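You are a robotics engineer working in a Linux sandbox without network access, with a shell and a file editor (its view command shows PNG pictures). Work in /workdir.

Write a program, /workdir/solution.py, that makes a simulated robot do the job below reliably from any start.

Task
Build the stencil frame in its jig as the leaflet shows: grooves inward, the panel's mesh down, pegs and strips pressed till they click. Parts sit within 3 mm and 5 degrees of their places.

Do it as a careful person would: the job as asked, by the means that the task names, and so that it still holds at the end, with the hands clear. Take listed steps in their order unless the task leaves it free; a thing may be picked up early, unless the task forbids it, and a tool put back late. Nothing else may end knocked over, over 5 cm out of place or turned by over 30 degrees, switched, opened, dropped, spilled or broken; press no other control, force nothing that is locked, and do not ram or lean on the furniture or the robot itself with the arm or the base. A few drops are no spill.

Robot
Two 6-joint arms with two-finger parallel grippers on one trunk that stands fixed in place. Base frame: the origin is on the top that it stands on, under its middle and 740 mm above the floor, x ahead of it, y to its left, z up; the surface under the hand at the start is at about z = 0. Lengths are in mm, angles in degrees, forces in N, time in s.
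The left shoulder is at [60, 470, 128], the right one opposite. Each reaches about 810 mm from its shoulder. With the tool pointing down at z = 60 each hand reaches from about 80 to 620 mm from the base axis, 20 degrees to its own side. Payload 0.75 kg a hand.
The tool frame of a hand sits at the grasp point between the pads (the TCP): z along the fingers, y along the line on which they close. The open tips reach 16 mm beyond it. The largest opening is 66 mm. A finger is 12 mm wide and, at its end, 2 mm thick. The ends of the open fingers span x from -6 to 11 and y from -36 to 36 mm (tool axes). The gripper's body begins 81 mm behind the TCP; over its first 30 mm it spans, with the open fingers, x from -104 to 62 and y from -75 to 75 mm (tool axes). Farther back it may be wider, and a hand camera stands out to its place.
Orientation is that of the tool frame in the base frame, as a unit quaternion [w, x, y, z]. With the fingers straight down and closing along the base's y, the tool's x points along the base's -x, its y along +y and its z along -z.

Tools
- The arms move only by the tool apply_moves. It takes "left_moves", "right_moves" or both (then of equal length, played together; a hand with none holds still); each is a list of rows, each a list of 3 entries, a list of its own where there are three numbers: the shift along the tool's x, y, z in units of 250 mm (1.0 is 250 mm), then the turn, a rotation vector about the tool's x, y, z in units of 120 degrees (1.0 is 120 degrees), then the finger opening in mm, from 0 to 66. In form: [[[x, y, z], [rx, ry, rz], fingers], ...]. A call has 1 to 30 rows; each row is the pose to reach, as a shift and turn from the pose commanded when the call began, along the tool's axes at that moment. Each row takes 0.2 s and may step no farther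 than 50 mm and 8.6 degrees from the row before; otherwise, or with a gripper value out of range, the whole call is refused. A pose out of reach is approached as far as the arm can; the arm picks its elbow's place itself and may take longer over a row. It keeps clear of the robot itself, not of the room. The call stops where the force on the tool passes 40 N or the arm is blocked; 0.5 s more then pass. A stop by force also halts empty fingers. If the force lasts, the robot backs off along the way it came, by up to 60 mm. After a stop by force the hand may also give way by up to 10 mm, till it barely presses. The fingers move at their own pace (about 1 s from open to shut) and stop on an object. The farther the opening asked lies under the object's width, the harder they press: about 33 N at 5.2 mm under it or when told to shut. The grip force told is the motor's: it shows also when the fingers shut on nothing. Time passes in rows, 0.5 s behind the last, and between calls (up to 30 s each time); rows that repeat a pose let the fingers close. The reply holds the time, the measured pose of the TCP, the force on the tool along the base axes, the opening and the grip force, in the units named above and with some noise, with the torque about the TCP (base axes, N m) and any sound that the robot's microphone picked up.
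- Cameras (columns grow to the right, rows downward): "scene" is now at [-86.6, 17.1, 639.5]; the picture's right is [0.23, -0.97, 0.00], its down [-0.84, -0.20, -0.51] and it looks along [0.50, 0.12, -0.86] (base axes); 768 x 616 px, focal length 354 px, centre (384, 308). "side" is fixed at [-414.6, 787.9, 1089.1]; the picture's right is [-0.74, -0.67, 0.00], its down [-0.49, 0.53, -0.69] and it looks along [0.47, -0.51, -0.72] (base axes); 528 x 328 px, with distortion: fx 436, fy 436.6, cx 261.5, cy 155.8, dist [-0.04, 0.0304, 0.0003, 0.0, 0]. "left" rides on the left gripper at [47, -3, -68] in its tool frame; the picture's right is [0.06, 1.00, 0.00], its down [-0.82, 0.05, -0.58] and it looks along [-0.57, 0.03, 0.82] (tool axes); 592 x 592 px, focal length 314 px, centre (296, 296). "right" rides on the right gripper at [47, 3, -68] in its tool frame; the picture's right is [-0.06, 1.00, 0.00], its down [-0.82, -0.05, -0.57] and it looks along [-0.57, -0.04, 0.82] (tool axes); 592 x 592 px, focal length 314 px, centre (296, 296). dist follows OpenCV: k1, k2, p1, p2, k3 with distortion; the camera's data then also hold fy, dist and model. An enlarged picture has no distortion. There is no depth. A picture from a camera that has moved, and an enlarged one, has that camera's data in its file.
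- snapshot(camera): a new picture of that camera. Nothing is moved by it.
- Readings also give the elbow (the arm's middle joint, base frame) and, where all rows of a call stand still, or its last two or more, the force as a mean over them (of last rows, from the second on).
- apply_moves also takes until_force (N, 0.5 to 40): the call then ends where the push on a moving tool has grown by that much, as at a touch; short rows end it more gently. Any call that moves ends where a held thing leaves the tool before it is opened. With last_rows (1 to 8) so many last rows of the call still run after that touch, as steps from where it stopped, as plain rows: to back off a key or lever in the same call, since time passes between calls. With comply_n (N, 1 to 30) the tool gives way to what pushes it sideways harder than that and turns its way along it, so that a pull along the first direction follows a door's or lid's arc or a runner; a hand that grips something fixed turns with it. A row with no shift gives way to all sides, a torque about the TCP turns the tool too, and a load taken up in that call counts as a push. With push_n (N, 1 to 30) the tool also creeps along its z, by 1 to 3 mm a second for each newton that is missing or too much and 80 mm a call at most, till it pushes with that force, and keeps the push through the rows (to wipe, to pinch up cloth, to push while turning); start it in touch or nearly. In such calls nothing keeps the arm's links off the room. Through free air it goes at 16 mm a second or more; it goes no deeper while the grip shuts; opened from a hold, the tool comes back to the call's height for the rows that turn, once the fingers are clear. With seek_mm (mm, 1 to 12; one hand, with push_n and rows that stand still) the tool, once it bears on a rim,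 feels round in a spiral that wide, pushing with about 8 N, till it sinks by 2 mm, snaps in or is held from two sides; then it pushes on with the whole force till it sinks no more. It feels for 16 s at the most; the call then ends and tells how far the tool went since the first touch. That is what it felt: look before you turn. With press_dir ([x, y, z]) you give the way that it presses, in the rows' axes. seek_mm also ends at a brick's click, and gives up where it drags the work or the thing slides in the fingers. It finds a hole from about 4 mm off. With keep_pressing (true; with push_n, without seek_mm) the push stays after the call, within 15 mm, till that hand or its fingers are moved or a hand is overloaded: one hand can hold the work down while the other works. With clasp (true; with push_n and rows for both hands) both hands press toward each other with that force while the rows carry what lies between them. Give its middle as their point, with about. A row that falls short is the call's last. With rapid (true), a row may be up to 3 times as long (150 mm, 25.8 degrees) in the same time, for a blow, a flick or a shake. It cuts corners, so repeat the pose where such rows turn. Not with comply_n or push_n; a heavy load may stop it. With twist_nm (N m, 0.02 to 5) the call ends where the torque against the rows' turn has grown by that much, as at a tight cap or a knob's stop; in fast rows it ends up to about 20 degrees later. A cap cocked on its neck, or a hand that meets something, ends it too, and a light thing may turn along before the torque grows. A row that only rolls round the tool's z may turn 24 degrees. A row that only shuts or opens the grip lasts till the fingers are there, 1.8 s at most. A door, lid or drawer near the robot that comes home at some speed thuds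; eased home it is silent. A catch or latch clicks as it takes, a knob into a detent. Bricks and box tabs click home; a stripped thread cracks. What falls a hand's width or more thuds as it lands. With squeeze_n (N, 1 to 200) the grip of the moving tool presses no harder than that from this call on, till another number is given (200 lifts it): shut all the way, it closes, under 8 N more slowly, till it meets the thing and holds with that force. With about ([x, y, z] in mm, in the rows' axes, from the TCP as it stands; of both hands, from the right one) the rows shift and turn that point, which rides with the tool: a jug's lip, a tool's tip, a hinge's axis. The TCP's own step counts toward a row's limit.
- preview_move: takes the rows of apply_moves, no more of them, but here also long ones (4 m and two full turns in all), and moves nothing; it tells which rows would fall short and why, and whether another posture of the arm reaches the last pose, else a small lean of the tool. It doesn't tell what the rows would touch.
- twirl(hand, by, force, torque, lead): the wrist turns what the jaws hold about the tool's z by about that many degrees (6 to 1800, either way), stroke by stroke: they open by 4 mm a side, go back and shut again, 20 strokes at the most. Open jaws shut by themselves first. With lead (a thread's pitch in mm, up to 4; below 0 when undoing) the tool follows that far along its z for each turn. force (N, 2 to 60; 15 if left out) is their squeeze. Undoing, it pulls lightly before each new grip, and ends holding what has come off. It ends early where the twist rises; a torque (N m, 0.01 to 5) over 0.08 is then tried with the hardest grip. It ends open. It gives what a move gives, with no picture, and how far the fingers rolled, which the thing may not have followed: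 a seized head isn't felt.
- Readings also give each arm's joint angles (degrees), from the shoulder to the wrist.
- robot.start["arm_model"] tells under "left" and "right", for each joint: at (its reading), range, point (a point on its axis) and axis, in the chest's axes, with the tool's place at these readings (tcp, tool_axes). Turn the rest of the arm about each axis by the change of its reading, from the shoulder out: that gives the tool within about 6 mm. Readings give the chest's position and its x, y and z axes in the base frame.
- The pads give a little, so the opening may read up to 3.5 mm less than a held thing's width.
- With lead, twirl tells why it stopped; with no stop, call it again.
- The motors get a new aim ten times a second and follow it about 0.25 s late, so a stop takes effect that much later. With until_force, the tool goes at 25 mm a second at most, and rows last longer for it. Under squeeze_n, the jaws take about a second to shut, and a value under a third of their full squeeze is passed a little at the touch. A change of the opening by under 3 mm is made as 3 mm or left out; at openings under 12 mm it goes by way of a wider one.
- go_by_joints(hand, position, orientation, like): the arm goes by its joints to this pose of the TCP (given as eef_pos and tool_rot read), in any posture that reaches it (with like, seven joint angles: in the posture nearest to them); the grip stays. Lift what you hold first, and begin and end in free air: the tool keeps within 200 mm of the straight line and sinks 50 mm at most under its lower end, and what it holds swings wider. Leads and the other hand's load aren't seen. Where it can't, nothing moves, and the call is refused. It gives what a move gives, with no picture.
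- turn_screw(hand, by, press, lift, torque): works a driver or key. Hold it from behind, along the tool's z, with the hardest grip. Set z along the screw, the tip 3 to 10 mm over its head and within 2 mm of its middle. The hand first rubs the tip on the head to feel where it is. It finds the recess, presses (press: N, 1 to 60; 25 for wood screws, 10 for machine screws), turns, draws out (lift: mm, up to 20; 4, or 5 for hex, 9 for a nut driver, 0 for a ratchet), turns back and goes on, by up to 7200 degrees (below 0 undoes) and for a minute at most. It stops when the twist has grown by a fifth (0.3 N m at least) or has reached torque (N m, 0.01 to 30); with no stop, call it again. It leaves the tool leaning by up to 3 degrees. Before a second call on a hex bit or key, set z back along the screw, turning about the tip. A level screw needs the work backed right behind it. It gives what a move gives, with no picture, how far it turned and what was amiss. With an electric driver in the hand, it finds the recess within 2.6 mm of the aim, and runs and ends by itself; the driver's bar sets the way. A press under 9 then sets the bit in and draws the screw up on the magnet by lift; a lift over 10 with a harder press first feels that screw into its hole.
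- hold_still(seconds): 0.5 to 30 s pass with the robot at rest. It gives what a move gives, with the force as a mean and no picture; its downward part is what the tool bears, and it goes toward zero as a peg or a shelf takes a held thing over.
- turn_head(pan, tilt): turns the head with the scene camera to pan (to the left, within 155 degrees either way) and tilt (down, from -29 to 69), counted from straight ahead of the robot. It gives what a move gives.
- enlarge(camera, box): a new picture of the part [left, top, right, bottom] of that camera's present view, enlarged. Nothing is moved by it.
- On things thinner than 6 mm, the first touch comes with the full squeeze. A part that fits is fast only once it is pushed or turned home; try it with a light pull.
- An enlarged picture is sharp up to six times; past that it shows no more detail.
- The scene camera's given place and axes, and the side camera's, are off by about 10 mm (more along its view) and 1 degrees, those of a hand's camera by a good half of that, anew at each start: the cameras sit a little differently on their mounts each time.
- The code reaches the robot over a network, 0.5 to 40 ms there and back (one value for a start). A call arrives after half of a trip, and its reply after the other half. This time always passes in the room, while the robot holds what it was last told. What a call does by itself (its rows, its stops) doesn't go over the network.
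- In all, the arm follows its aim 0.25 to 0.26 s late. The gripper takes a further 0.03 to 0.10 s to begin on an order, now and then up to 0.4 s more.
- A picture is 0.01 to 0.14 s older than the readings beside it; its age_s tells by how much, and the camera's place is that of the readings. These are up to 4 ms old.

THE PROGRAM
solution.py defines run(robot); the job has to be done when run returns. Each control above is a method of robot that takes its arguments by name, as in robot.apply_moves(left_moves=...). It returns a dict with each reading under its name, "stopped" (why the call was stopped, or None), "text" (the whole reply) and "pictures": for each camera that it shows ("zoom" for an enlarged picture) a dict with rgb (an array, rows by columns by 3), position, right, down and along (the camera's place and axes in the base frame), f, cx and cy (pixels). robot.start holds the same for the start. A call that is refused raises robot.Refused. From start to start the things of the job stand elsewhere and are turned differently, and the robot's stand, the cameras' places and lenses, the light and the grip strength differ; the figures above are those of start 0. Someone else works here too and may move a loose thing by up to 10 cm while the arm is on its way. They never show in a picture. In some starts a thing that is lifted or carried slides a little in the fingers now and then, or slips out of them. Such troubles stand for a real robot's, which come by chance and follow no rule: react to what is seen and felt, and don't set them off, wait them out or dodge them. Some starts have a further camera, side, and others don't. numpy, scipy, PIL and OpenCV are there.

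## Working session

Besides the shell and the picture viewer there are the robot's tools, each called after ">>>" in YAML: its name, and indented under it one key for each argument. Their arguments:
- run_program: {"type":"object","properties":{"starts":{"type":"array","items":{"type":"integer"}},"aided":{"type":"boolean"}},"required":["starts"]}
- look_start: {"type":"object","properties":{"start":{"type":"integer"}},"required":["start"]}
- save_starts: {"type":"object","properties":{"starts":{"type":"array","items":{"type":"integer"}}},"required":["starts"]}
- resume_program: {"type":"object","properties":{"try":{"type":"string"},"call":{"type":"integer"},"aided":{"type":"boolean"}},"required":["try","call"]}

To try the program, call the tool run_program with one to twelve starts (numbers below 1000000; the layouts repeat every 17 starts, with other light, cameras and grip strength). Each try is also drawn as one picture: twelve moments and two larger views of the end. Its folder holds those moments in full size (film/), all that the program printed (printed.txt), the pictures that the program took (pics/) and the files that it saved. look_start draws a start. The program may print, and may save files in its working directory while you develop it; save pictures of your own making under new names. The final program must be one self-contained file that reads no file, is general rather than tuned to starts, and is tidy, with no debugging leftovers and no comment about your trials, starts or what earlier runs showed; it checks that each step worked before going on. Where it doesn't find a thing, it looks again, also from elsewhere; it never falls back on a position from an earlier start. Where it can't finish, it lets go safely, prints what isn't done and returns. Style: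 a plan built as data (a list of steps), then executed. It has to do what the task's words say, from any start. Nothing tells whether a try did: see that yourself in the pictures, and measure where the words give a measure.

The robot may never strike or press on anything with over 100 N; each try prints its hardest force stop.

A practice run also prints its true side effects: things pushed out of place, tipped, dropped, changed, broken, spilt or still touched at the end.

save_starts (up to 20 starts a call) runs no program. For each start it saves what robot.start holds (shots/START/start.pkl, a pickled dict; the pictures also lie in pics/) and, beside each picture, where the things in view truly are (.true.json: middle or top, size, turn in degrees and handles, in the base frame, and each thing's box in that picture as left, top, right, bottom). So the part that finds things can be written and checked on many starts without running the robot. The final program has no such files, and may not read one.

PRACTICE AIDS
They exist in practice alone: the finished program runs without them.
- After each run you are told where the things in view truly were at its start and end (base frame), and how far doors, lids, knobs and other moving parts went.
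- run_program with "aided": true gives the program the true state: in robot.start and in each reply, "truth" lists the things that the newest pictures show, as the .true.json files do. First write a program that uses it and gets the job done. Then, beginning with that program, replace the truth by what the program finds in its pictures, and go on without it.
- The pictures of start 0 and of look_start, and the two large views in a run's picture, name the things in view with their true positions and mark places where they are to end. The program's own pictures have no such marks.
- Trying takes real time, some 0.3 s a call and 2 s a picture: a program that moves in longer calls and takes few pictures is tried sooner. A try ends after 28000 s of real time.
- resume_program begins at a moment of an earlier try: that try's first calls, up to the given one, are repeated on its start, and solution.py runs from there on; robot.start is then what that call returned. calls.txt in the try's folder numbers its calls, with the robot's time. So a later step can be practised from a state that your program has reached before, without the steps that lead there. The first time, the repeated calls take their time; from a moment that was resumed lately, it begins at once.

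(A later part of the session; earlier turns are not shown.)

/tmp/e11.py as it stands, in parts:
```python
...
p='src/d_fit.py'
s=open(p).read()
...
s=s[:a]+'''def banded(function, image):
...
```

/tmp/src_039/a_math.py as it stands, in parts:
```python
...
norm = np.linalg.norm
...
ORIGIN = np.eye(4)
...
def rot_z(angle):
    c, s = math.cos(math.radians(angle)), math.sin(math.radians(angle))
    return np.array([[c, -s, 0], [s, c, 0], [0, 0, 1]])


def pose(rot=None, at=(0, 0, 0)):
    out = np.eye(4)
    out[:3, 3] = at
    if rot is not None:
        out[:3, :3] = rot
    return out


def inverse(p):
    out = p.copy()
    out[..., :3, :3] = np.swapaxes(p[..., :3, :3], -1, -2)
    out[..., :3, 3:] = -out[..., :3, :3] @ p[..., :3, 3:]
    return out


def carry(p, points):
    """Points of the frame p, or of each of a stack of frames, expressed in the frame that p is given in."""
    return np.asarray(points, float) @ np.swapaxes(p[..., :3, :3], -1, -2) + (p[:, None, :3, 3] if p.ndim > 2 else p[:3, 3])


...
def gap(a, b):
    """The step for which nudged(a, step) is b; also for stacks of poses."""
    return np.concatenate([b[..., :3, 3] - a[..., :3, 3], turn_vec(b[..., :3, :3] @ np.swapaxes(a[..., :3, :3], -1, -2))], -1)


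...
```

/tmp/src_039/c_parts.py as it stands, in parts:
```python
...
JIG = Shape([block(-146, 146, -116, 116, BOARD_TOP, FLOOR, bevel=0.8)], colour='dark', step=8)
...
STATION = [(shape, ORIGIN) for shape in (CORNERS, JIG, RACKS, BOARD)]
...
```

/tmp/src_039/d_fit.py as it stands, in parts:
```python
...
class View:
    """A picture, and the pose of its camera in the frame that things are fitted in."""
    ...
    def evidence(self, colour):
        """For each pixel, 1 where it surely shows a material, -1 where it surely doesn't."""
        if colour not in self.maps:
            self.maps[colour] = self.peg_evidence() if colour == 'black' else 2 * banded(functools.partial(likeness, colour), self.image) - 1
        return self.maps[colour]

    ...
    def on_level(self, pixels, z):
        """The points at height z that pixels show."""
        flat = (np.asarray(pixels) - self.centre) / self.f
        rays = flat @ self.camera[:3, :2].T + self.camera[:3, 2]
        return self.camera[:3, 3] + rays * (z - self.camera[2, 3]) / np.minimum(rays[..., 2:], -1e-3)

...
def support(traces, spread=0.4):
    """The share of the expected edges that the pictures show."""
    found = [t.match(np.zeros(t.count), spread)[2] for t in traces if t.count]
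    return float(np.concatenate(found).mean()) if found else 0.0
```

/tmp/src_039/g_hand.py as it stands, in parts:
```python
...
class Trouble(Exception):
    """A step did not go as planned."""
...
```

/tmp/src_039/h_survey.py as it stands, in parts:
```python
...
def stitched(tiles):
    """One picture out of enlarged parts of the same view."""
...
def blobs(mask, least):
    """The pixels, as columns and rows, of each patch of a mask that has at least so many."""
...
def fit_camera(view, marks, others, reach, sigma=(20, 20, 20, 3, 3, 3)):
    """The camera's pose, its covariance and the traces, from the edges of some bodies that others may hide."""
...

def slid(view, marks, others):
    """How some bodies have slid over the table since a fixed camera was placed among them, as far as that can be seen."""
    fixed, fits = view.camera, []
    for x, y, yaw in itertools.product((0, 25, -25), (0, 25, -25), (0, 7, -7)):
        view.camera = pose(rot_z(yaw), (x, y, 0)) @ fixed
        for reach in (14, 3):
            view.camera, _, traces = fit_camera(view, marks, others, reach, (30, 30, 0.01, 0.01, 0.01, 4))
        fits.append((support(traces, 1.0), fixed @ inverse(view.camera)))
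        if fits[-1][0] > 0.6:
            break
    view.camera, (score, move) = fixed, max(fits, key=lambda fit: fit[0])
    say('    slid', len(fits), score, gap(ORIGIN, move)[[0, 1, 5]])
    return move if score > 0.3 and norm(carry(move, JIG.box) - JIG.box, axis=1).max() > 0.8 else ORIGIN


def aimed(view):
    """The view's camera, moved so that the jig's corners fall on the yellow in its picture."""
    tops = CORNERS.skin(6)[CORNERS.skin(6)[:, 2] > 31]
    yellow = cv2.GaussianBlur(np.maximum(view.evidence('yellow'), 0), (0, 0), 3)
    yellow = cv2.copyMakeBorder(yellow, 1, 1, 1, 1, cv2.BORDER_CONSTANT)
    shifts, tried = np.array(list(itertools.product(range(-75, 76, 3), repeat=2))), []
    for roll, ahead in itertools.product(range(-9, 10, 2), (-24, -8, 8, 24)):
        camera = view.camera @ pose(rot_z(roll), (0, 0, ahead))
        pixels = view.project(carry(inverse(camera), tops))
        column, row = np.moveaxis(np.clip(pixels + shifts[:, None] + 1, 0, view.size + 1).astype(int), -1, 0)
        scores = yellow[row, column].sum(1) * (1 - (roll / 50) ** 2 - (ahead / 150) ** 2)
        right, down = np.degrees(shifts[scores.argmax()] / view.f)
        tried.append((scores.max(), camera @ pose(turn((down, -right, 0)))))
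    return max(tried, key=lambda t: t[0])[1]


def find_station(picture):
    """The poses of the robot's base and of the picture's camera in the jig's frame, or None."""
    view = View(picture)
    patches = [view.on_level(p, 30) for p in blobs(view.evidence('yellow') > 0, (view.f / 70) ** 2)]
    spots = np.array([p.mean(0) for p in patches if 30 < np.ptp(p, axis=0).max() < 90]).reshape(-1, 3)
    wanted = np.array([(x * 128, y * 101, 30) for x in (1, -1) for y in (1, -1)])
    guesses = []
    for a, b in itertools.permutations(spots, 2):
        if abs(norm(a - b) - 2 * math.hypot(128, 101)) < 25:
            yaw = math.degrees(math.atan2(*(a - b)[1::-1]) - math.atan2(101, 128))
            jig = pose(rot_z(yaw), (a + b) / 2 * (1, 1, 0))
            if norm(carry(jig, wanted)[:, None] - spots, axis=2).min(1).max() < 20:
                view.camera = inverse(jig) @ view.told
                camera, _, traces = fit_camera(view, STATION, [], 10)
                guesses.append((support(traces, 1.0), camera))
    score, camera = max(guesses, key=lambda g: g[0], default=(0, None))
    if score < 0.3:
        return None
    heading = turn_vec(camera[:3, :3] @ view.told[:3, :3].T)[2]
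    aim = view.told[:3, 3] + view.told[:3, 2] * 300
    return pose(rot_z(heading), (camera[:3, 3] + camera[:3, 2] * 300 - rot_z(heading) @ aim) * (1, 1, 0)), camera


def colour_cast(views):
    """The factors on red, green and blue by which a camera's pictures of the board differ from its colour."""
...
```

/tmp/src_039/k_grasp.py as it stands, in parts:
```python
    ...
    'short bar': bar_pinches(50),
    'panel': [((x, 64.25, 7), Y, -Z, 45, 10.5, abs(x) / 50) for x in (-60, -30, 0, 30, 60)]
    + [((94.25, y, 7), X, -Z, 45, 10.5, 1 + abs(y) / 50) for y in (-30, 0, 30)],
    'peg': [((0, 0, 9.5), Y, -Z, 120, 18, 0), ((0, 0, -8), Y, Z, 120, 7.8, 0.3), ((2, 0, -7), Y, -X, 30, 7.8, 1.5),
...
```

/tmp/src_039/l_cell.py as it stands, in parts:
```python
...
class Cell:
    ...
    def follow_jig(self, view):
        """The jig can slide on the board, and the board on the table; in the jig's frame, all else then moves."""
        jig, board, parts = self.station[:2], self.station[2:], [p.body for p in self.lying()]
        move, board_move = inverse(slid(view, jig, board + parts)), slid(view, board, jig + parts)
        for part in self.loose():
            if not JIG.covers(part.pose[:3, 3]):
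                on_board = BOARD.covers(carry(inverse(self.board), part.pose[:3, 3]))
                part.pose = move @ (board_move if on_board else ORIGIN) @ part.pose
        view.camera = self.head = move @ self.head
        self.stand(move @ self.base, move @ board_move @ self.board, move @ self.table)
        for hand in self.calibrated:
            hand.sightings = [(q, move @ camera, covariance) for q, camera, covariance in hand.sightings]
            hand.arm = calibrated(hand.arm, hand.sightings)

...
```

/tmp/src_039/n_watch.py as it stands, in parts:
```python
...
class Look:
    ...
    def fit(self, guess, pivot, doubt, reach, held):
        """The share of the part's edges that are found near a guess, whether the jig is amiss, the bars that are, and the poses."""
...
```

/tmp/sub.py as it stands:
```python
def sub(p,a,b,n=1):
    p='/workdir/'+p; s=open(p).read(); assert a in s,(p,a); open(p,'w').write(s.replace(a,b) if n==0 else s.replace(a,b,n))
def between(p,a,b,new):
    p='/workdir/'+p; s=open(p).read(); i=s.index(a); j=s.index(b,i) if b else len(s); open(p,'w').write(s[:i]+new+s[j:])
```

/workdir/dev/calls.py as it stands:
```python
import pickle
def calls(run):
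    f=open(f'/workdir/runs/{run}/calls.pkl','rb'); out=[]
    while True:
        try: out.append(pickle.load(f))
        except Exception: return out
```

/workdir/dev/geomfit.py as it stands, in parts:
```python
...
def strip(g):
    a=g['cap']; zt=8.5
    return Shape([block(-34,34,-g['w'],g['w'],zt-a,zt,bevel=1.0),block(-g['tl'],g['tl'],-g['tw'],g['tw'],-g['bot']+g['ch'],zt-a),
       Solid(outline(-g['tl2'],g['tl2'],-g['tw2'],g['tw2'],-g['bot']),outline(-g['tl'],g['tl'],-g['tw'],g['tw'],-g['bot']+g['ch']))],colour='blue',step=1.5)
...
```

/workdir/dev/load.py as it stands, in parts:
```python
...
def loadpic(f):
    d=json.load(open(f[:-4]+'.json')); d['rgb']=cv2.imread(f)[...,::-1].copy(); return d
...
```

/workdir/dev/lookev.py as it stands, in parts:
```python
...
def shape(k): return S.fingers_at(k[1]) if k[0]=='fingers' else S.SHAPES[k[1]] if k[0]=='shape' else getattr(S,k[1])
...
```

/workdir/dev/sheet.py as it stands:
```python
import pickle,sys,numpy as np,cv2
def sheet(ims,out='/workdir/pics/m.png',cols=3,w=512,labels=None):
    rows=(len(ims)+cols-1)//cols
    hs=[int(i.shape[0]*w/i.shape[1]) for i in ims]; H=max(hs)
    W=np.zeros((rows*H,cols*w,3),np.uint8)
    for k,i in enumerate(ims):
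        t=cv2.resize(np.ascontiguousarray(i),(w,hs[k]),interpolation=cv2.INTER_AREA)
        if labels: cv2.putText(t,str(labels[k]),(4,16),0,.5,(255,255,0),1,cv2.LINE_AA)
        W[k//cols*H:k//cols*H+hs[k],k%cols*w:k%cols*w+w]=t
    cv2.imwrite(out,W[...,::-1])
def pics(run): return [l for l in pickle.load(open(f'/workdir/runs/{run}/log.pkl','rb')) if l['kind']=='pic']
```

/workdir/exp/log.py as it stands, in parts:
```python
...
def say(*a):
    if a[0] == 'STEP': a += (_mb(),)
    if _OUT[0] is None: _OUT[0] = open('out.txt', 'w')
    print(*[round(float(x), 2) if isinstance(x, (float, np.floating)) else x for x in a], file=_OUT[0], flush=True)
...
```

```bash
cd /workdir && cat src/j_room.py src/g_hand.py; cat dev/t_slid.py | head -40; cat dev/heights.py | head -60
```

```text
# ---------------------------------------------------------------- keeping clear

FINGER = make_fingers(0).skin(3)
FINGER = np.vstack([FINGER[FINGER[:, 2] > -12], make_fingers(0).skin(9)])
FINGER = FINGER[FINGER[:, 1] >= 0]
PALM_SKIN = PALM.skin(22)
ARM_RADIUS = 45
FOREARM_SHAPE = Shape([drum(0, 0, ARM_RADIUS, -30, FOREARM + 30)], step=50)
MARGIN = 25     # the room that a hand keeps on its ways
SKIM = 13       # how high a load is carried over what stands on the table
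DROOP = 0.15    # and how much higher for each mm that it stands out from the fingers


def finger_points(opening):
    one = FINGER + (0, opening / 2, 0)
    return np.vstack([one, one * (1, -1, 1)])


def forearm_points(arm, postures):
    elbow, wrist, _ = arm.chain(postures)
    return wrist[:, None] + (elbow - wrist)[:, None] * np.linspace(0, 1, 6)[:, None]


def distance_from(bodies, points):
    """How far each row of points stays from some bodies."""
    flat = points.reshape(-1, 3)
    return np.min([shape.distance(carry(inverse(at), flat)) for shape, at in bodies], 0).reshape(points.shape[:2]).min(1, initial=np.inf)


def apart(tools, opening, bodies):
    """How far the fingers and the palm, at each of some tool poses, stay from some bodies."""
    out = np.full((2, len(tools)), np.inf)
    for shape, at in bodies:
        local = inverse(at) @ tools
        near = np.flatnonzero(shape.distance(carry(local, np.array([[0, 0, -107]]))[:, 0]) < 215)
        for row, points in zip(out, (finger_points(opening), PALM_SKIN)):
            if len(near):
                distance = shape.distance(carry(local[near], points).reshape(-1, 3)).reshape(len(near), -1).min(1)
                row[near] = np.minimum(row[near], distance)
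    return out


class Room:
    """The terrain and the tall things around it, with the margins that the parts of an arm keep from them."""

    def __init__(self, terrain, table):
        self.terrain, self.backdrop = terrain, [(BACKDROP, table)]

    def posts(self, arm):
        """The tall things, with the robot's body where an arm's calibration has it."""
        return self.backdrop + [(shape, arm.foot @ pose(at=-SHOULDER * (1, arm.side, 1)) @ at) for shape, at in BODY]

    @functools.lru_cache(maxsize=8)
    def wider(self, margin):
        return self.terrain.grown(margin)

    def for_fingers(self, tools, opening, margin):
        return self.wider(margin).clearance(carry(tools, finger_points(opening)))

    def for_arm(self, arm, postures, opening):
        """For each posture, the height to spare under the palm and the forearm, and the room beside the tall things."""
        tools, forearm = arm.tool(postures), forearm_points(arm, postures)
        under = np.minimum(self.wider(12).clearance(carry(tools, PALM_SKIN)), self.wider(ARM_RADIUS).clearance(forearm) - ARM_RADIUS)
        as_read = Arm(arm.side).tool(postures)      # the robot keeps clear of itself by its readings
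        beside = [*apart(tools, opening, self.backdrop), *apart(as_read, opening, BODY), distance_from(self.posts(arm), forearm) - ARM_RADIUS]
        return np.array([under, np.min(beside, 0) - 6])

    def for_travel(self, hand, postures, bodies=()):
        """The same for a whole hand and its load, and beside some more bodies."""
        tools = hand.arm.tool(postures)
        opening = max(hand.opening, hand.asked)
        beside = apart(tools, opening, bodies).min(0)
        if bodies:
            beside = np.minimum(beside, distance_from(bodies, forearm_points(hand.arm, postures)) - ARM_RADIUS)
        rooms = [self.for_arm(hand.arm, postures, opening), (self.for_fingers(tools, opening, 12), beside)]
        if hand.held:
            skin = carry(inverse(hand.grip), hand.held.shape.skin(10))
            load = carry(tools, skin)
            droop = DROOP * np.maximum(norm(skin, axis=1) - 30, 0)
            rooms.append((self.wider(12).clearance(load - np.outer(droop, UP)), distance_from([*self.posts(hand.arm), *bodies], load)))
        return np.min(rooms, 0)


def rows_through(arm, postures, pace=1.0):
    """Rows along straight ways, in joint angles, from posture to posture; gentle at both ends."""
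    postures = np.array(postures)
    fine = np.vstack([np.linspace(a, b, 25)[:-1] for a, b in zip(postures, postures[1:])] + [postures[-1:]])
    tools = arm.tool(fine)
    steps = gap(tools[:-1], tools[1:])
    cost = np.max([norm(steps[:, :3], axis=1) / 40, norm(steps[:, 3:], axis=1) / 7, np.abs(np.diff(fine, axis=0)).max(1) / 12], 0)
    length = np.r_[0, np.cumsum(cost / pace + 1e-9)]
    pitch = np.r_[0.5, np.ones(max(math.ceil(length[-1] - 1.3), 0)), 0.55, 0.25]
    marks = np.cumsum(pitch) / pitch.sum() * length[-1]
    return np.array([np.interp(marks, length, joint) for joint in fine.T]).T


def raised(arm, q, height, drawn_in):
    """A posture whose tool is higher and nearer to the shoulder; by the shoulder alone if need be."""
    tool = arm.tool(q)
    straight = arm.joints(shifted(tool, height * UP + drawn_in * unit((arm.foot - tool)[:3, 3] * (1, 1, 0))))
    if joint_room(straight) > 2 and np.abs(straight - q).max() < 70:
        return straight
    return np.maximum(q - (0, height / 7, 0, 0, 0, 0), np.minimum(q, JOINT_RANGE[0]))


def withdrawn(arm, q, distance):
    """A posture whose tool is drawn back along its fingers, if there is one."""
    behind = arm.joints(arm.tool(q) @ back(distance))
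    return behind if joint_room(behind) > 0 and np.abs(behind - q).max() < 70 else q


def moved(first, second):
    """How far tools move over the table; a degree of turn counts as a millimetre."""
    steps = gap(first, second)
    return norm(steps[:, :2], axis=1) + norm(steps[:, 3:], axis=1)


def skimming(hand, postures, room):
    """The way through some postures that is no higher over the table than need be, after a cost for its height and length."""
    fine = np.vstack([hand.q, rows_through(hand.arm, postures, 0.3)])
    tools = hand.arm.tool(fine)
    gone = np.r_[0, np.cumsum(moved(tools[:-1], tools[1:]))]
    needed = tools[:, 2, 3] + SKIM + 4 - room.for_travel(hand, fine)[0]
    heights = (needed - 0.4 * np.abs(gone - gone[:, None])).max(1)
    heights = np.maximum(heights, np.interp(gone, gone[[0, -1]] + (0, 1e-6), tools[[0, -1], 2, 3]))
    tools = shifted(tools, np.outer(heights - tools[:, 2, 3], UP))
    low, load = hand.arm.joints(tools), carry(tools @ inverse(hand.grip), hand.held.shape.box)[..., 2].max(1)
    possible = joint_room(low).min() > -1 and np.abs(low - fine).max() < 60 and np.abs(np.diff(low, axis=0)).max() < 15
    cost = load.max() + load[1:] @ np.diff(gone) / 1000 + 5 * len(postures)
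    return cost if possible else np.inf, [hand.q, *low, postures[-1]]


def low_ways(hand, goal, room, count=150):
    """Ways for a load, straight or bent aside, the lowest first: if it slips, it has not far to fall."""
    rng = np.random.default_rng(3)
    shares = np.sort(rng.uniform(-0.3, 1.3, (count, 2, 1)) + rng.normal(0, 0.2, (count, 2, 6)), axis=1).clip(0, 1)
    aside = (rng.normal(0, 60, (count, 1, 3)) + rng.normal(0, 35, (count, 2, 3))) * rng.uniform(0.3, 1.7, (count, 1, 1)) * (1, 1, 0)
    bends = hand.arm.joints(shifted(hand.arm.tool(hand.q + shares * (goal - hand.q)), aside))
    ways = [skimming(hand, [hand.q, *via, goal], room) for via in [[], *bends[joint_room(bends).min(1) > 0]]]
    return [way for cost, way in sorted(ways, key=lambda way: way[0]) if np.isfinite(cost)]


def ways_to(hand, goal, room, detours, least_lift):
    """Ways to a posture, the plainest first: the postures to pass, the room to keep under and beside the hand, and the pace."""
    for way in low_ways(hand, goal, room) if hand.held and not least_lift else ():
        yield way, (SKIM, MARGIN), 0.55
    lifts = [lift for lift in ((0, 0), (35, 0), (70, 0), (40, 60), (120, 0), (90, 120), (190, 0), (190, 120)) if lift[0] >= least_lift]
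    for margin, via, drawn_back, lift in itertools.product((MARGIN, MARGIN / 2, MARGIN / 5), [[]] + [[q] for q in detours], (0, 80), lifts):
        first, last = (withdrawn(hand.arm, q, drawn_back) for q in (hand.q, goal))
        yield [hand.q, first] + [raised(hand.arm, q, *lift) for q in [first, *via, last]] + [last, goal], (margin, margin), 0.8 if hand.held else 1


def route(hand, goal, room, bodies, detours, least_lift):
    """Rows that take a hand to a posture clear of everything, or None. From a tight end it has to go straight up."""
    ends = np.array([hand.q, goal])
    spares = np.minimum(room.for_travel(hand, ends, bodies) - 3, 8).T[..., None]
    for postures, margins, pace in ways_to(hand, goal, room, detours, least_lift):
        checked = rows_through(hand.arm, postures, 0.4)
        tools, wanted = hand.arm.tool(checked), np.outer(margins, np.ones(len(checked)))
        for end, spare in zip(hand.arm.tool(ends), spares):
            aside, away = moved(end, tools), norm(tools[:, :3, 3] - end[:3, 3], axis=1)
            wanted = np.min([wanted, spare + 2 * aside, np.maximum(spare, 0) + away * margins[1] / 150], 0)
            wanted[0, (aside < 5) & (tools[:, 2, 3] > end[2, 3] - 1)] = -np.inf
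        if (room.for_travel(hand, checked, bodies) >= wanted).all():
            return rows_through(hand.arm, postures, pace)
    return None


def into_the_open(hand, room, bodies, rng):
    """Small steps that take a hand out of a tight corner, each to where there is more room both under and beside it."""
    path = [hand.q]
    for _ in range(12):
        steps = rng.normal(0, 1, (300, 6)) * (1, 1, 1.5, 3, 3, 3) * (np.arange(300) > 0)[:, None]
        spare = np.minimum(room.for_travel(hand, path[-1] + steps, bodies), MARGIN + 5)
        allowed = (spare >= spare[:, :1]).all(0) & (joint_room(path[-1] + steps) >= min(joint_room(path[-1]), 0))
        gains = np.where(allowed, (spare - spare[:, :1]).sum(0) - norm(steps, axis=1) / 3, 0)
        if gains.max() < 1:
            break
        path.append(path[-1] + steps[gains.argmax()])
    return path[1:]
# ---------------------------------------------------------------- driving one arm

SAG = np.array([0, 0.21, 0.12, 0.65, 0.5, 0])               # degrees for each N m of the arm's weight
STICKING = np.array([0.18, 0.62, 0.58, 0.2, 0.3, 0.27])     # degrees that a joint trails its command
SCATTER = np.array([0.1, 0.14, 0.2, 0.15, 0.18, 0.18])      # how exactly a joint goes where it is sent
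STIFFNESS = np.array([3.3, 3.3, 4.1, 1.5, 1.5, 0.8])        # N m for each degree
JOINT_SETS = np.array(list(itertools.product((False, True), repeat=6)))[1:]
WIDE = 66.0
STAND_BACK = 55     # a gripper comes and goes along its fingers for so many mm


def back(distance):
    """A move of the tool backward along its fingers."""
    return pose(at=(0, 0, -distance))


class Trouble(Exception):
    """A step did not go as planned."""


class Hand:
    """One arm: keeps track of its command, and makes up for the sag and friction of its joints."""

    def __init__(self, robot, name):
        self.robot, self.name = robot, name
        self.side = 1 if name == 'left' else -1
        self.signs = np.array([-1, 1, 1, -1, 1, -1]) if name == 'left' else np.ones(6)
        self.nominal = self.arm = Arm(self.side)
        self.told_mount = self.nominal.mount        # the camera's place on the hand, as its pictures tell it
        self.learnt = np.zeros((2, 6))
        self.sightings, self.tint = [], np.ones(3)
        self.held, self.grip = None, ORIGIN         # the part in the fingers, and the tool's pose in that part's frame
        self.width = 0                              # the opening at which it was gripped
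        self.clicked = False
        self.read(robot.start)
        self.asked = WIDE if self.opening > 60 else float(self.opening)
        self.command, self.sure = self.nominal.tool(self.q), False

    def read(self, reply):
        """Takes the joint angles that agree best with all readings."""
        self.reply = reply
        q = np.delete(reply[self.name + '_joint angles'], 2) * self.signs
        told = pose(Rotation.from_quat(np.roll(reply[self.name + '_tool_rot'], -1)).as_matrix(), reply[self.name + '_eef_pos'])
        trust = np.array([1, 1, 1, 1.2, 1.2, 1.2])
        rows = np.vstack([self.nominal.slopes(q) * trust[:, None], 1.6 * np.eye(6)])
        self.q = q + np.linalg.lstsq(rows, np.r_[gap(self.nominal.tool(q), told) * trust, np.zeros(6)], rcond=None)[0]
        self.opening = reply[self.name + '_grip_width']
        self.clicked |= any(word in str(reply.get('heard')) for word in ('snap', 'click'))

    @property
    def tool(self):
        return self.arm.tool(self.q)

    def gripper(self):
        """The shapes of the gripper, each with its pose."""
        return [(fingers_at(round(self.opening * 2) * 5), self.tool), (PALM, self.tool)]

    def picture(self, zoom=1):
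        """A view from the hand's camera, at the place where the arm's model puts it."""
        if zoom == 1:
            picture = self.robot.snapshot(camera=self.name)['pictures'][self.name]
            self.picture_size = np.array(picture['rgb'].shape[1::-1])
        else:
            box = np.outer((1 - 1 / zoom, 1 + 1 / zoom), self.picture_size / 2).astype(int)
            picture = self.robot.enlarge(camera=self.name, box=box.ravel().tolist())['pictures']['zoom']
        view = View(picture, tint=self.tint)
        self.q = self.nominal.joints(view.told @ inverse(self.told_mount))
        view.posture, view.camera = self.q, self.tool @ self.arm.mount
        view.hiding = [(self.gripper()[0][0], inverse(self.arm.mount), 1.5)]
        return view

    def gauge_mount(self):
        """Compares the readings of the arm at rest with the place that its camera tells."""
        mounts = []
        for _ in range(5):
            self.read(self.robot.hold_still(seconds=0.5))
            mounts.append(inverse(self.nominal.tool(self.q)) @ self.picture().told)
        self.told_mount = nudged(mounts[0], gap(mounts[0], np.array(mounts)).mean(0))
        self.read(self.reply)

    def trail(self, q, way):
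        """How far the joints end from their command after going up (1), down (-1) or nowhere (0)."""
        weight = self.nominal.weight_on_joints(q)
        sticking = STICKING + np.abs(weight) * (0, 0.087, 0, 0.1, 0.1, 0)
        return SAG * weight - way * sticking + (self.learnt[0] * (1 - way) + self.learnt[1] * (1 + way)) / 2

    def learn(self, goal, way, gain):
        miss = np.clip(self.q - goal, -1, 1)
        self.learnt = np.clip(self.learnt + gain * miss * [way < 0, way > 0], -1, 1)

    def anchor(self, q):
        """Goes to a posture in free air by a call that leaves no doubt about the command."""
        command = self.nominal.tool(q)
        self.read(self.robot.go_by_joints(hand=self.name, position=command[:3, 3].tolist(),
                                          orientation=np.roll(Rotation.from_matrix(command[:3, :3]).as_quat(), 1).tolist(),
                                          like=np.insert(q * self.signs, 2, 0).tolist()))
        self.command, self.sure = command, not self.reply['stopped']

    def make_sure(self):
        if not self.sure:
            with contextlib.suppress(self.robot.Refused):
                self.anchor(self.q - self.trail(self.q, 0))

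    def send(self, commands):
        """Plays commanded joint angles, one set a row. Tells whether they ran to their end."""
        if not np.isfinite(commands).all():
            raise Trouble(f'the {self.name} arm cannot reach there')
        poses = [self.command]
        for goal in self.nominal.tool(np.array(commands)):
            step = gap(poses[-1], goal)
            count = math.ceil(max(norm(step[:3]) / 48, norm(step[3:]) / 8.2, 1))
            poses += [nudged(poses[-1], step * (i + 1) / count) for i in range(count)]
        for first in range(1, len(poses), 21):
            batch = np.array(poses[first:first + 21])
            rows = [[(s[:3, 3] / 250).tolist(), (turn_vec(s[:3, :3]) / 120).tolist(), self.asked]
                    for s in inverse(self.command) @ batch]
            self.read(self.robot.apply_moves(**{self.name + '_moves': rows}))
            self.command, cut_short = batch[-1], self.reply['stopped'] or 'out of reach' in self.reply['text']
            if cut_short:
                say('  SHORT', self.robot.n, self.q) if not self.reply['stopped'] else 0
                self.command, self.sure = self.nominal.tool(self.q - self.trail(self.q, 0)), False
            if self.held and abs(self.opening - self.width) > 4:
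                raise Trouble(f'the {self.held.kind} has slipped in the fingers')
            if cut_short:
                return False
        return True

    def follow(self, path, rest=0):
        """Takes the joints through the postures of a path, one a row."""
        path = np.array(path)
        moves = np.diff(np.vstack([self.q, path]), axis=0)
        ways = np.sign(moves) * (np.abs(np.cumsum(moves[::-1], 0)[::-1]) + np.abs(np.cumsum(moves, 0)) > 0.2)
        commands = path - self.trail(path, ways)
        done = self.send(list(commands) + [commands[-1]] * rest)
        if done and np.abs(self.q - path[-1]).max() < 1.5:
            self.learn(path[-1], ways[-1], 0.3)
        return done

    def line(self, goal, step=25):
        """The postures along the straight way to a pose of the tool, slowing toward its end."""
        way = gap(self.tool, goal)
        count = math.ceil(max(norm(way[:3]) / step, norm(way[3:]) / 5, 1)) + 1
        shares = np.minimum((np.arange(count) + 1) / (count - 0.7), 1)
        return self.arm.joints(np.array([nudged(self.tool, way * share) for share in shares]))

    def slide(self, goal, step=25, rest=0):
        path = self.line(goal, step) if np.isfinite(goal).all() else None
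        if path is None or joint_room(path).min() < -8:
            raise Trouble(f'the {self.name} arm cannot go that way')
        return self.follow(path, rest)

    def creep(self, command, rows):
        """Changes the commanded joint angles evenly over some rows."""
        start = self.nominal.joints(self.command)
        return self.send([start + (command - start) * min(i / rows, 1) for i in range(1, rows + 2)])

    def ease(self, step, rows):
        """Turns some joints slowly by a step, and leaves the others where they stick."""
        goal = self.q + step - self.trail(self.q + step, np.sign(step))
        return self.creep(np.where(step != 0, goal, self.nominal.joints(self.command)), rows)

    def bear_down(self, tool, point, forces, lowest, leeway):
        """Pushes a point of the tool down, ever harder, till it clicks, is low enough or slides off. Gives the height reached."""
        for force in forces:
            astray = carry(self.tool, point) - carry(tool, point)
            if norm(astray[:2]) > leeway:
                break
            aim = self.arm.joints(shifted(tool, np.r_[astray[:2] / 2, min(astray[2], 0)]))
            bend = -np.degrees(self.arm.slopes(aim, point)[2]) / 1000 * force / STIFFNESS
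            before = carry(self.tool, point)[2]
            went = self.creep(aim + bend - self.trail(aim, np.clip(bend / 0.2, -1, 1)), 3)
            say('    push', self.name, force, carry(self.tool, point) - (*carry(tool, point)[:2], lowest), self.reply[self.name + '_ft_force'], self.clicked)
            if not went:
                return before
            if self.clicked or carry(self.tool, point)[2] < lowest:
                break
        reached = carry(self.tool, point)[2]
        self.creep(self.q - self.trail(self.q, 0), 2)
        return reached

    def set_fingers(self, opening, rest=0):
        self.asked = float(np.clip(opening, 0, WIDE))
        return self.send([self.nominal.joints(self.command)] * (1 + rest))

    def settle(self, goal, point, slack, tries=10):
        """Brings a point of the tool to its goal by the fewest and finest joints. Gives what is left, in slacks; inf if blocked."""
        for attempt in range(tries + 1):
            miss = gap(self.tool @ pose(at=point), goal @ pose(at=point)) / slack
            left = max(norm(miss[:2]), np.abs(miss[2:]).max())
            if norm((miss * slack)[:3]) > 12:
                say('  FAR', miss * slack)
                return math.inf
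            if left < 1 + 0.1 * attempt or attempt == tries:
                return left
            slopes = self.arm.slopes(self.q, point) / np.array(slack)[:, None]
            best = math.inf, np.zeros(6)
            for used in JOINT_SETS:
                step = np.zeros(6)
                step[used] = np.linalg.lstsq(slopes[:, used], miss, rcond=None)[0]
                cost = norm(miss - slopes @ step) ** 2 + 0.4 * norm(slopes * SCATTER * used) ** 2
                if cost < best[0] and np.abs(step).max() < 4:
                    best = cost, step
            aim, way = self.q + best[1], np.sign(best[1])
            if not self.send([aim - self.trail(aim, way)] * 3):
                return math.inf
            self.learn(aim, way, 0.5)
import sys; sys.path.insert(0,'/workdir/dev')
import load; from load import *
from calls import calls
G=load._G; G['say']=lambda *a:print(*a)
for run in sys.argv[1:]:
    C=calls(run); files=[f for f in sorted(glob.glob(f'/workdir/runs/{run}/pics/*_zoom.png'),key=lambda f:int(os.path.basename(f).split('_')[0]))]
    groups=[];k=0;last=-5
    for i,(nm,kw,rep) in enumerate(C):
        if nm=='enlarge' and not isinstance(rep,str):
            if kw['camera']=='scene':
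                if i!=last+1: groups.append([])
                groups[-1].append(files[k]); last=i
            k+=1
    print(run,len(groups))
    p=stitched([loadpic(f) for f in groups[0]]); base,cam=find_station(p); tint=colour_cast([View(p,cam)]); cam=fit_camera(View(p,cam,tint=tint),STATION,[],1.5)[0]
    for g in groups[:1]+groups[1:][-3:]:
        v=View(stitched([loadpic(f) for f in g]),cam,tint=tint); t=time.time()
        a=slid(v,STATION[:2],STATION[2:]); b=slid(v,STATION[2:],STATION[:2]); print('  ->',gap(ORIGIN,a)[[0,1,5]],gap(ORIGIN,b)[[0,1,5]],round(time.time()-t,1))
"""heights.py STARTS: dry runs; prints how high loads are carried (lowest point of the load's top height)."""
import sys; sys.argv.append('-f'); sys.path.insert(0,'/workdir/dev')
from dry import *
_route=G['route']; LOG=[]
def route(hand,goal,room,bodies,detours,least):
    t=time.time(); r=_route(hand,goal,room,bodies,detours,least)
    if hand.held and r is not None:
        z=(hand.arm.tool(r)@inverse(hand.grip))[:,2,3]; e=(hand.arm.tool(np.array([hand.q,goal]))@inverse(hand.grip))[:,2,3]
        LOG.append((hand.held.kind,round(z.max()),round(e.max()),len(r),round(time.time()-t,1)))
    return r
G['route']=route
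for s in [int(a) for a in sys.argv[1:] if a[0]!='-']:
    c,r=fake(s%17); t0=time.time(); LOG.clear(); rng=np.random.default_rng(s)
    if s>16:
        for p in c.parts:
            if p.kind=='panel': p.pose=nudged(p.pose,np.r_[rng.uniform(-15,15,2),0,0,0,rng.uniform(-25,25)])
    plan=build_plan(c); execute(c,plan)
    print(s,[p.name for p in plan if not p.done()][:1],len(LOG),[l for l in LOG if l[1]>max(l[2]+15,110) or l[0]=='panel' or l[0] in BARS and l[1]>110],'cpu',round(time.time()-t0),flush=True)
```

```bash
cd /workdir && python3 - <<'E'
import glob,re
import numpy as np
S=[]
for f in sorted(glob.glob('runs/0[34]*_start*/out.txt')):
    L=[l for l in open(f) if l.strip().startswith('slid')]
    for i,l in enumerate(L):
        t=l.split()
        S.append((f.split('/')[1],i%2,int(t[1]),float(t[2])))
for k in (0,1):
    a=np.array([s[3] for s in S if s[1]==k]); print(k,len(a),np.percentile(a,[0,1,5,50]))
print([s for s in S if s[3]<0.5][:40])
E
cat dev/sub.py; cat dev/dry.py | head -80
```

```text
0 176 [0.11   0.16   0.2025 0.77  ]
1 176 [0.79 0.8  0.82 0.86]
[('042_start203', 0, 27, 0.21), ('042_start203', 0, 27, 0.17), ('042_start203', 0, 27, 0.18), ('042_start203', 0, 27, 0.16), ('042_start203', 0, 27, 0.16), ('042_start203', 0, 27, 0.17), ('042_start203', 0, 27, 0.27), ('042_start203', 0, 27, 0.27), ('042_start203', 0, 27, 0.11), ('042_start203', 0, 27, 0.17), ('042_start203', 0, 27, 0.17), ('042_start203', 0, 27, 0.17)]
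def sub(p,a,b,n=1):
    p='/workdir/'+p; s=open(p).read(); assert a in s,(p,a); open(p,'w').write(s.replace(a,b) if n==0 else s.replace(a,b,n))
def between(p,a,b,new):
    p='/workdir/'+p; s=open(p).read(); i=s.index(a); j=s.index(b,i) if b else len(s); open(p,'w').write(s[:i]+new+s[j:])
"""Dry run: ideal arms, blank pictures, vision returns its guess."""
import sys; sys.path.insert(0,'/workdir/dev')
import load, traceback
from load import *
G=load._G
L=pickle.load(open('/workdir/dev/layouts.pkl','rb')); start0=pickle.load(open('/workdir/shots/0/start.pkl','rb'))
V='-v' in sys.argv
G['say']=lambda *a: print(*[round(float(x),2) if isinstance(x,(float,np.floating)) else x for x in a]) if V else None
G['show']=lambda t:''
class Fake:
    Refused=RuntimeError
    def __init__(s):
        s.start=start0; s.n=0; s.rows=0; s.pics=0; s.arms={'left':Arm(1),'right':Arm(-1)}; s.open={'left':66,'right':66}; s.width={'left':0,'right':0}; s.cmd={}; s.q={}
    def reply(s):
        r={'stopped':None,'text':'','sound':''}
        for h in s.cell.hands:
            t=h.nominal.tool(s.q[h.name]); n=h.name
            r.update({n+'_joint angles':np.insert(s.q[n]*h.signs,2,0),n+'_eef_pos':t[:3,3],n+'_tool_rot':np.roll(Rotation.from_matrix(t[:3,:3]).as_quat(),1),n+'_grip_width':s.open[n],n+'_grasp_force':0,n+'_ft_force':0})
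        return r
    def move(s,n,t):
        h=s.cell.hands[n=='right']; c=h.nominal.joints(t); assert np.isfinite(c).all(),'unreachable'
        s.cmd[n]=t; lo,hi=c+h.trail(c,1),c+h.trail(c,-1); s.q[n]=np.clip(s.q[n],lo,hi)
    def go_by_joints(s,hand,position,orientation,like): s.move(hand,pose(Rotation.from_quat(np.roll(orientation,-1)).as_matrix(),position)); s.n+=1; return s.reply()
    def apply_moves(s,**k):
        s.n+=1
        for key,rows in k.items():
            n=key[:-6]; c=last=s.cmd[n]; s.rows+=len(rows)
            for a,b,o in rows:
                t=c@pose(turn(np.array(b)*120),np.array(a)*250); d=gap(last,t); assert norm(d[:3])<50 and norm(d[3:])<8.6 and type(o) is float; last=t; s.move(n,t)
                if o>s.width[n]: s.width[n]=0
                s.open[n]=max(o,s.width[n])
        return s.reply()
    def snapshot(s,camera,box=None):
        s.pics+=1; h=s.cell.hands[camera=='right']; t=h.nominal.tool(s.q[camera])@h.nominal.mount
        return {'pictures':{'zoom' if box else camera:dict(rgb=np.zeros((592,592,3),np.uint8),f=314*(2 if box else 1),cx=296,cy=296,position=t[:3,3],right=t[:3,0],down=t[:3,1],along=t[:3,2])}}
    enlarge=snapshot
def fake(s):
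    r=Fake(); r.clock=0; c=r.cell=Cell(r); base=c.base=true_base(s); c.calibrated=c.hands
    c.stand(base,ORIGIN,ORIGIN)
    for h in c.hands: h.q=r.q[h.name]=c.parked(h)
    for h in c.hands: h.anchor(c.parked(h))
    c.parts=[Part(k,a) for k,a in L[s]]; return c,r
G['blame']=lambda e:[(f.name,f.lineno) for f in traceback.extract_tb(e.__traceback__)[1:]] if isinstance(e,Trouble) else traceback.format_exc()
G['say']=lambda *a: print(*[round(float(x),2) if isinstance(x,(float,np.floating)) else x for x in a]) if V or a[0] in('TROUBLE','    NO HELPER') else None
Cell.head_view=lambda c:[c.park(h) for h in c.hands]
G['search']=lambda *a:[]
Cell.seen_again=lambda c,p,v:p.pose
Cell.survey=lambda *a:None
_bear=Hand.bear_down
def bear(h,*a):
    z=_bear(h,*a); h.clicked=h.held is None; return z
Hand.bear_down=bear
G['support']=lambda *a:.9
G['rated']=lambda kind,guess,*a,**k: Part(kind,guess,.9,100)
if '-f' in sys.argv:
    Look.fit=lambda s,guess,pivot,doubt,reach,held:(.9,False,[False]*len(s.bars),guess,[v.camera for v in s.views],[b.pose for b in s.bars])
    G['fit_pose']=lambda *a:(0,0)
Cell.sight=lambda *a:True
G['gauge_frame']=lambda *a:None
_close=G['close_on']
def close_on(hand,part,hold): hand.robot.width[hand.name]=hold.width; _close(hand,part,hold)
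G['close_on']=close_on
if __name__=='__main__':
  for s in [int(a) for a in sys.argv[1:] if a[0]!='-'] or range(17):
    c,r=fake(s); t0=time.time()
    if '-d' in sys.argv:
        _bring=G.setdefault('_bring',G['bring']); seen=set()
        def flaky(cell,part):
            if id(part) not in seen: seen.add(id(part)); raise Trouble('test')
            _bring(cell,part)
        G['bring']=flaky
    plan=build_plan(c); execute(c,plan); print([p.name for p in plan if not p.done()],end=' ')
    print(s,'calls',r.n,'rows',r.rows,'pics',r.pics,'cpu',round(time.time()-t0),flush=True)
```

```bash
cd /workdir && cp -r src /tmp/src_042 && python3 - <<'E'
import sys; sys.path.insert(0,'dev')
from sub import *
between('src/h_survey.py','def slid(','def aimed(','''def jig_guesses(view):
    """The poses of the jig at which its four corners fall on yellow patches in a view."""
    patches = [view.on_level(p, 30) for p in blobs(view.evidence('yellow') > 0, (view.f / 70) ** 2)]
    spots = np.array([p.mean(0) for p in patches if 30 < np.ptp(p, axis=0).max() < 90]).reshape(-1, 3)
    wanted = np.array([(x * 128, y * 101, 30) for x in (1, -1) for y in (1, -1)])
    guesses = [pose(rot_z(math.degrees(math.atan2(*(a - b)[1::-1]) - math.atan2(101, 128))), (a + b) / 2 * (1, 1, 0))
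               for a, b in itertools.permutations(spots, 2) if abs(norm(a - b) - 2 * math.hypot(128, 101)) < 25]
    return [jig for jig in guesses if norm(carry(jig, wanted)[:, None] - spots, axis=2).min(1).max() < 20]


def slid(view, marks, others, guesses=()):
    """How some bodies have slid over the table since a fixed camera was placed among them."""
    fixed, fits = view.camera, []
    nearby = [pose(rot_z(yaw), (x, y, 0)) for x, y, yaw in itertools.product((0, 25, -25), (0, 25, -25), (0, 7, -7))]
    for guess in [ORIGIN, *guesses, *nearby[1:]]:
        view.camera = inverse(guess) @ fixed
        for reach in (14, 3):
            view.camera, _, traces = fit_camera(view, marks, others, reach, (30, 30, 0.01, 0.01, 0.01, 4))
        fits.append((support(traces, 1.0), fixed @ inverse(view.camera)))
        if fits[-1][0] > 0.6:
            break
    view.camera, (score, move) = fixed, max(fits, key=lambda fit: fit[0])
    say('    slid', len(fits), score, gap(ORIGIN, move)[[0, 1, 5]])
    if score < 0.3:
        raise Trouble('the jig or its board cannot be made out')
    return move if norm(carry(move, JIG.box) - JIG.box, axis=1).max() > 0.8 else ORIGIN


''')
between('src/h_survey.py',"    view = View(picture)\n    patches","    score, camera = max(guesses",'''    view, fits = View(picture), []
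    for jig in jig_guesses(view):
        view.camera = inverse(jig) @ view.told
        camera, _, traces = fit_camera(view, STATION, [], 10)
        fits.append((support(traces, 1.0), camera))
''')
sub('src/h_survey.py','score, camera = max(guesses, key=lambda g: g[0], default=(0, None))','score, camera = max(fits, key=lambda fit: fit[0], default=(0, None))')
sub('src/l_cell.py','''        move, board_move = inverse(slid(view, jig, board + parts)), slid(view, board, jig + parts)
''','''        move = inverse(slid(view, jig, board + parts, [guess for guess in jig_guesses(view) if guess[0, 0] > 0]))
        board_move = slid(view, board, [(shape, inverse(move)) for shape, _ in jig] + parts)
''')
sub('src/k_grasp.py',"""[((x, 64.25, 7), Y, -Z, 45, 10.5, abs(x) / 50) for x in (-60, -30, 0, 30, 60)]
    + [((94.25, y, 7), X, -Z, 45, 10.5, 1 + abs(y) / 50) for y in (-30, 0, 30)],""","""[((x, 64.25, 7), Y, -Z, 45, 10.5, (x / 12) ** 2) for x in (-30, -15, 0, 15, 30)]     # held off its middle, it droops
    + [((94.25, y, 7), X, -Z, 45, 10.5, 1 + (y / 12) ** 2) for y in (-30, -15, 0, 15, 30)],""")
E
sed -n '/^def find_station/,/^def colour_cast/p' src/h_survey.py; cat dev/load.py | head -30; grep -n "STATION =" -A2 src/*.py
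```

```text
def find_station(picture):
    """The poses of the robot's base and of the picture's camera in the jig's frame, or None."""
    view, fits = View(picture), []
    for jig in jig_guesses(view):
        view.camera = inverse(jig) @ view.told
        camera, _, traces = fit_camera(view, STATION, [], 10)
        fits.append((support(traces, 1.0), camera))
    score, camera = max(fits, key=lambda fit: fit[0], default=(0, None))
    if score < 0.3:
        return None
    heading = turn_vec(camera[:3, :3] @ view.told[:3, :3].T)[2]
    aim = view.told[:3, 3] + view.told[:3, 2] * 300
    return pose(rot_z(heading), (camera[:3, 3] + camera[:3, 2] * 300 - rot_z(heading) @ aim) * (1, 1, 0)), camera


def colour_cast(views):
import glob,pickle,sys,time,json,os
_G=globals()
for _f in sorted(glob.glob('/workdir/src/*.py')): exec(compile(open(_f).read(),_f,'exec'),_G)
from sheet import sheet,pics
np.set_printoptions(precision=2,suppress=True,linewidth=170)
def draw(traces,k=1,gamma=.7,spread=.3):
    v=traces[0].view; im=(255*(v.rgb/255.)**gamma).astype(np.uint8)
    im=cv2.resize(im,None,fx=k,fy=k,interpolation=cv2.INTER_CUBIC)
    for t in traces:
        if not t.count or t.view is not v: continue
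        s=t.match(np.zeros(t.count),spread)[2]
        for p,q in zip(t.pixel,s): cv2.circle(im,tuple((((p+.5)*k-.5)*16).round().astype(int).tolist()),20,(0,255,0) if q>.3 else (255,0,0),-1,cv2.LINE_AA,4)
    return im
def loadpic(f):
    d=json.load(open(f[:-4]+'.json')); d['rgb']=cv2.imread(f)[...,::-1].copy(); return d
def scene_tiles(s):
    return [loadpic(f) for f in sorted(glob.glob(f'/workdir/runs/0{"09" if s<12 else "10"}_start{s}/pics/*_zoom.png'))]
def truth(s):
    T={}
    for f in glob.glob(f'/workdir/shots/{s}/pics/*.true.json'):
        for t in json.load(open(f))['things']: T[t['name'],tuple(t['centre'])]=t
    return list(T.values())
Y0={s:80 for s in range(17)}; Y0.update({3:30,4:30,5:180,13:180,6:-120,15:-120,16:-120,14:-20})
KIND={'long frame bar':'long bar','short frame bar':'short bar','stencil panel':'panel','corner peg':'peg','locking strip':'strip'}
def true_base(s): return inverse(pose(rot_z(-90),[370,Y0[s%17],0]))
src/c_parts.py:91:STATION = [(shape, ORIGIN) for shape in (CORNERS, JIG, RACKS, BOARD)]
src/c_parts.py-92-LEAFLET = Solid(outline(-215, 215, 177, 380, 0), outline(-215, 215, 332, 380, 265), edged=False)
src/c_parts.py-93-WALL = Solid(outline(-800, 800, 372, 400, 0), outline(-800, 800, 372, 400, 900), edged=False)
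```

```bash
cd /workdir && export OMP_NUM_THREADS=1 && cat > dev/t_slid2.py <<'E'
import sys; sys.path.insert(0,'/workdir/dev')
import load; from load import *
from calls import calls
G=load._G; G['say']=lambda *a:print(*a)
for run in sys.argv[1:]:
    C=calls(run); files=[f for f in sorted(glob.glob(f'/workdir/runs/{run}/pics/*_zoom.png'),key=lambda f:int(os.path.basename(f).split('_')[0]))]
    groups=[];k=0;last=-5
    for i,(nm,kw,rep) in enumerate(C):
        if nm=='enlarge' and not isinstance(rep,str):
            if kw['camera']=='scene':
                if i!=last+1: groups.append([])
                groups[-1].append(files[k]); last=i
            k+=1
    print(run,len(groups))
    p=stitched([loadpic(f) for f in groups[0]]); base,cam=find_station(p); tint=colour_cast([View(p,cam)]); cam=fit_camera(View(p,cam,tint=tint),STATION,[],1.5)[0]
    for g in groups:
        v=View(stitched([loadpic(f) for f in g]),cam,tint=tint); t=time.time()
        try:
            a=slid(v,STATION[:2],STATION[2:],[g for g in jig_guesses(v) if g[0,0]>0]); print('  ->',gap(ORIGIN,a)[[0,1,5]],round(time.time()-t,1))
        except Trouble as e: print(e,len(jig_guesses(v)))
E
(timeout 500 python3 dev/t_slid2.py 042_start203 | head -40) & (timeout 550 python3 dev/dry.py -f -v 6 15 16 | grep -E "pick panel|calls|TROUBLE|STEP seat (panel|strip 1)|plan" | awk '/seat panel/{p=1} /seat strip 1/{p=0} p||/calls|TROUBLE/' | head -40); wait
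```

```text
042_start203 17
    slid 1 0.7336416947702508 [-0.    0.08  0.01]
  -> [0. 0. 0.] 0.1
    slid 28 0.5832764755137233 [0.04 0.15 0.02]
  -> [0. 0. 0.] 1.7
    slid 28 0.5845633315105396 [0.04 0.12 0.01]
  -> [0. 0. 0.] 1.8
    slid 28 0.5829290627603446 [0.06 0.17 0.02]
  -> [0. 0. 0.] 1.9
    slid 27 0.13091601944608938 [-33.84  -1.72 -13.3 ]
the jig or its board cannot be made out 0
    slid 27 0.14864848714059964 [-15.84   1.21 -17.45]
the jig or its board cannot be made out 0
    slid 27 0.15242350626639403 [-15.81   1.36 -17.57]
the jig or its board cannot be made out 0
    slid 27 0.12542024849492664 [-18.39  -0.52 -16.26]
the jig or its board cannot be made out 0
    slid 27 0.14891335739820039 [-15.87   1.04 -17.4 ]
the jig or its board cannot be made out 0
    slid 27 0.15531469480525723 [-15.63   1.27 -17.44]
the jig or its board cannot be made out 0
    slid 27 0.15573721798775667 [-15.66   1.25 -17.39]
the jig or its board cannot be made out 0
    slid 27 0.10359741151052464 [26.62 43.83 -0.08]
the jig or its board cannot be made out 0
    slid 27 0.1406281961438068 [-18.54  -0.6  -16.26]
the jig or its board cannot be made out 0
    slid 27 0.15323047597119094 [-15.33   1.33 -17.63]
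the jig or its board cannot be made out 0
    slid 27 0.15116081952496588 [-15.33   1.47 -17.63]
the jig or its board cannot be made out 0
    slid 27 0.2945012365599056 [ 46.74  37.31 -11.78]
the jig or its board cannot be made out 0
    slid 27 0.2925707779652871 [ 46.65  37.38 -11.77]
the jig or its board cannot be made out 0
TROUBLE seat peg 4 a peg cannot be brought to its place 189 [('fit_part', 305), ('bring', 285)]
STEP seat panel 1 240 0
  pick panel [-332.27  133.44   17.64] tilt 0.05 cost 5.47 [('left', 10.5, 24.5, 15)]
  plan left 2.51 -5.49 0 [('left', 10.5, 15)]
[] 6 calls 396 rows 3434 pics 111 cpu 41
STEP seat panel 1 221 0
  pick panel [-348.94  116.23   19.03] tilt 0.37 cost 5.46 [('left', 10.5, 24.5, 15)]
  plan left 2.87 -5.13 0 [('left', 10.5, 15)]
[] 15 calls 384 rows 3198 pics 112 cpu 38
STEP seat panel 1 229 0
  pick panel [-371.89   99.3    17.34] tilt 0.03 cost 5.44 [('left', 10.5, 24.5, 15)]
  plan left 2.85 -5.15 0 [('left', 10.5, 15)]
[] 16 calls 383 rows 3253 pics 112 cpu 44
```

```bash
cd /workdir && export OMP_NUM_THREADS=1 && grep -n -E "STEP seat panel|pick panel|  plan|TROUBLE|TURNED|level" runs/042_start203/out.txt | awk -F: '$1>0' | sed -n '/seat panel/,$p' | cut -c1-170 | head -24; cat > /tmp/v.py <<'E'
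import sys; sys.path.insert(0,'/workdir/dev')
import load; from load import *
from calls import calls
run='042_start203'
C=calls(run); files=[f for f in sorted(glob.glob(f'/workdir/runs/{run}/pics/*_zoom.png'),key=lambda f:int(os.path.basename(f).split('_')[0]))]
groups=[];k=0;last=-5
for i,(nm,kw,rep) in enumerate(C):
    if nm=='enlarge' and not isinstance(rep,str):
        if kw['camera']=='scene':
            if i!=last+1: groups.append([])
            groups[-1].append(files[k]); last=i
        k+=1
p=stitched([loadpic(f) for f in groups[0]]); base,cam=find_station(p); tint=colour_cast([View(p,cam)])
p4=stitched([loadpic(f) for f in groups[4]]); v=View(p4,cam,tint=tint)
for q in blobs(v.evidence('yellow') > 0, (v.f / 70) ** 2):
    w=v.on_level(q,30); print(w.mean(0),np.ptp(w,axis=0))
im=p4['rgb']; cv2.imwrite('/tmp/a.png',cv2.resize(im[...,::-1],None,fx=900/im.shape[1],fy=900/im.shape[1],interpolation=cv2.INTER_AREA))
E
python3 /tmp/v.py
```

```text
291:STEP seat panel 1 588 955.8 456
292:  pick panel [-371.13   97.66   18.54] tilt 0.16 cost 4.75 [('left', 10.5, 24.5, 15)]
297:  plan left inf 6.71 0 [('left', 10.1, 16), ('right', 10.5, 0)]
307:  plan right 5.41 -2.59 0 [('right', 10.1, 18)]
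314:    level 6.06
321:    level 5.6
327:    level 6.17
336:    level 5.78
342:    TURNED
343:  plan right inf 6.68 0 [('right', 10.1, 48), ('left', 10.5, 15)]
353:TROUBLE seat panel 1 the panel is not in the fingers as it should be 664 [('fit_part', 2722), ('bring', 2697), ('hand_over', 2522), ('watch_held', 2325)]
375:STEP seat panel 1 679 1097.3 597
376:  pick panel [-268.42  -81.9    30.57] tilt 11.47 cost 4.85 [('left', 10.5, 24.5, 19)]
381:  plan left 3.78 -4.22 0 [('left', 10.1, 15)]
383:TROUBLE seat panel 1 the panel has slipped in the fingers 689 [('fit_part', 2722), ('bring', 2699), ('seat', 2610), ('travel', 1844), ('follow', 886), ('send', 875)]
394:STEP seat panel 1 698 1122.4 597
395:  pick panel [-218.17  -73.4    31.76] tilt 12.11 cost 4.57 [('right', 10.5, 24.5, 19)]
400:TROUBLE seat panel 1 the jig is not where it was 714 [('fit_part', 2717), ('pick_up', 2511), ('watch_held', 2327), ('check_jig', 2312)]
415:STEP seat panel 1 732 1173.7 597
416:  pick panel [-257.24  -23.46   30.23] tilt 10.36 cost 4.83 [('left', 10.5, 24.5, 18)]
421:  plan left 3.66 -4.34 0 [('left', 10.1, 16)]
423:TROUBLE seat panel 1 the panel has slipped in the fingers 745 [('fit_part', 2722), ('bring', 2699), ('seat', 2610), ('travel', 1844), ('follow', 886), ('send', 875)]
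434:STEP seat panel 1 754 1203.6 597
447:  pick panel [-183.6    22.92   51.13] tilt 18.5 cost 5.04 [('left', 10.5, 24.5, 19)]
[-142.34  139.32   30.  ] [26.49 49.8   0.  ]
[114.65  32.46  30.  ] [29.85 49.53  0.  ]
[-197.82  -43.86   30.  ] [35.76 62.12  0.  ]
[  32.13 -139.33   30.  ] [59.05 47.96  0.  ]
```

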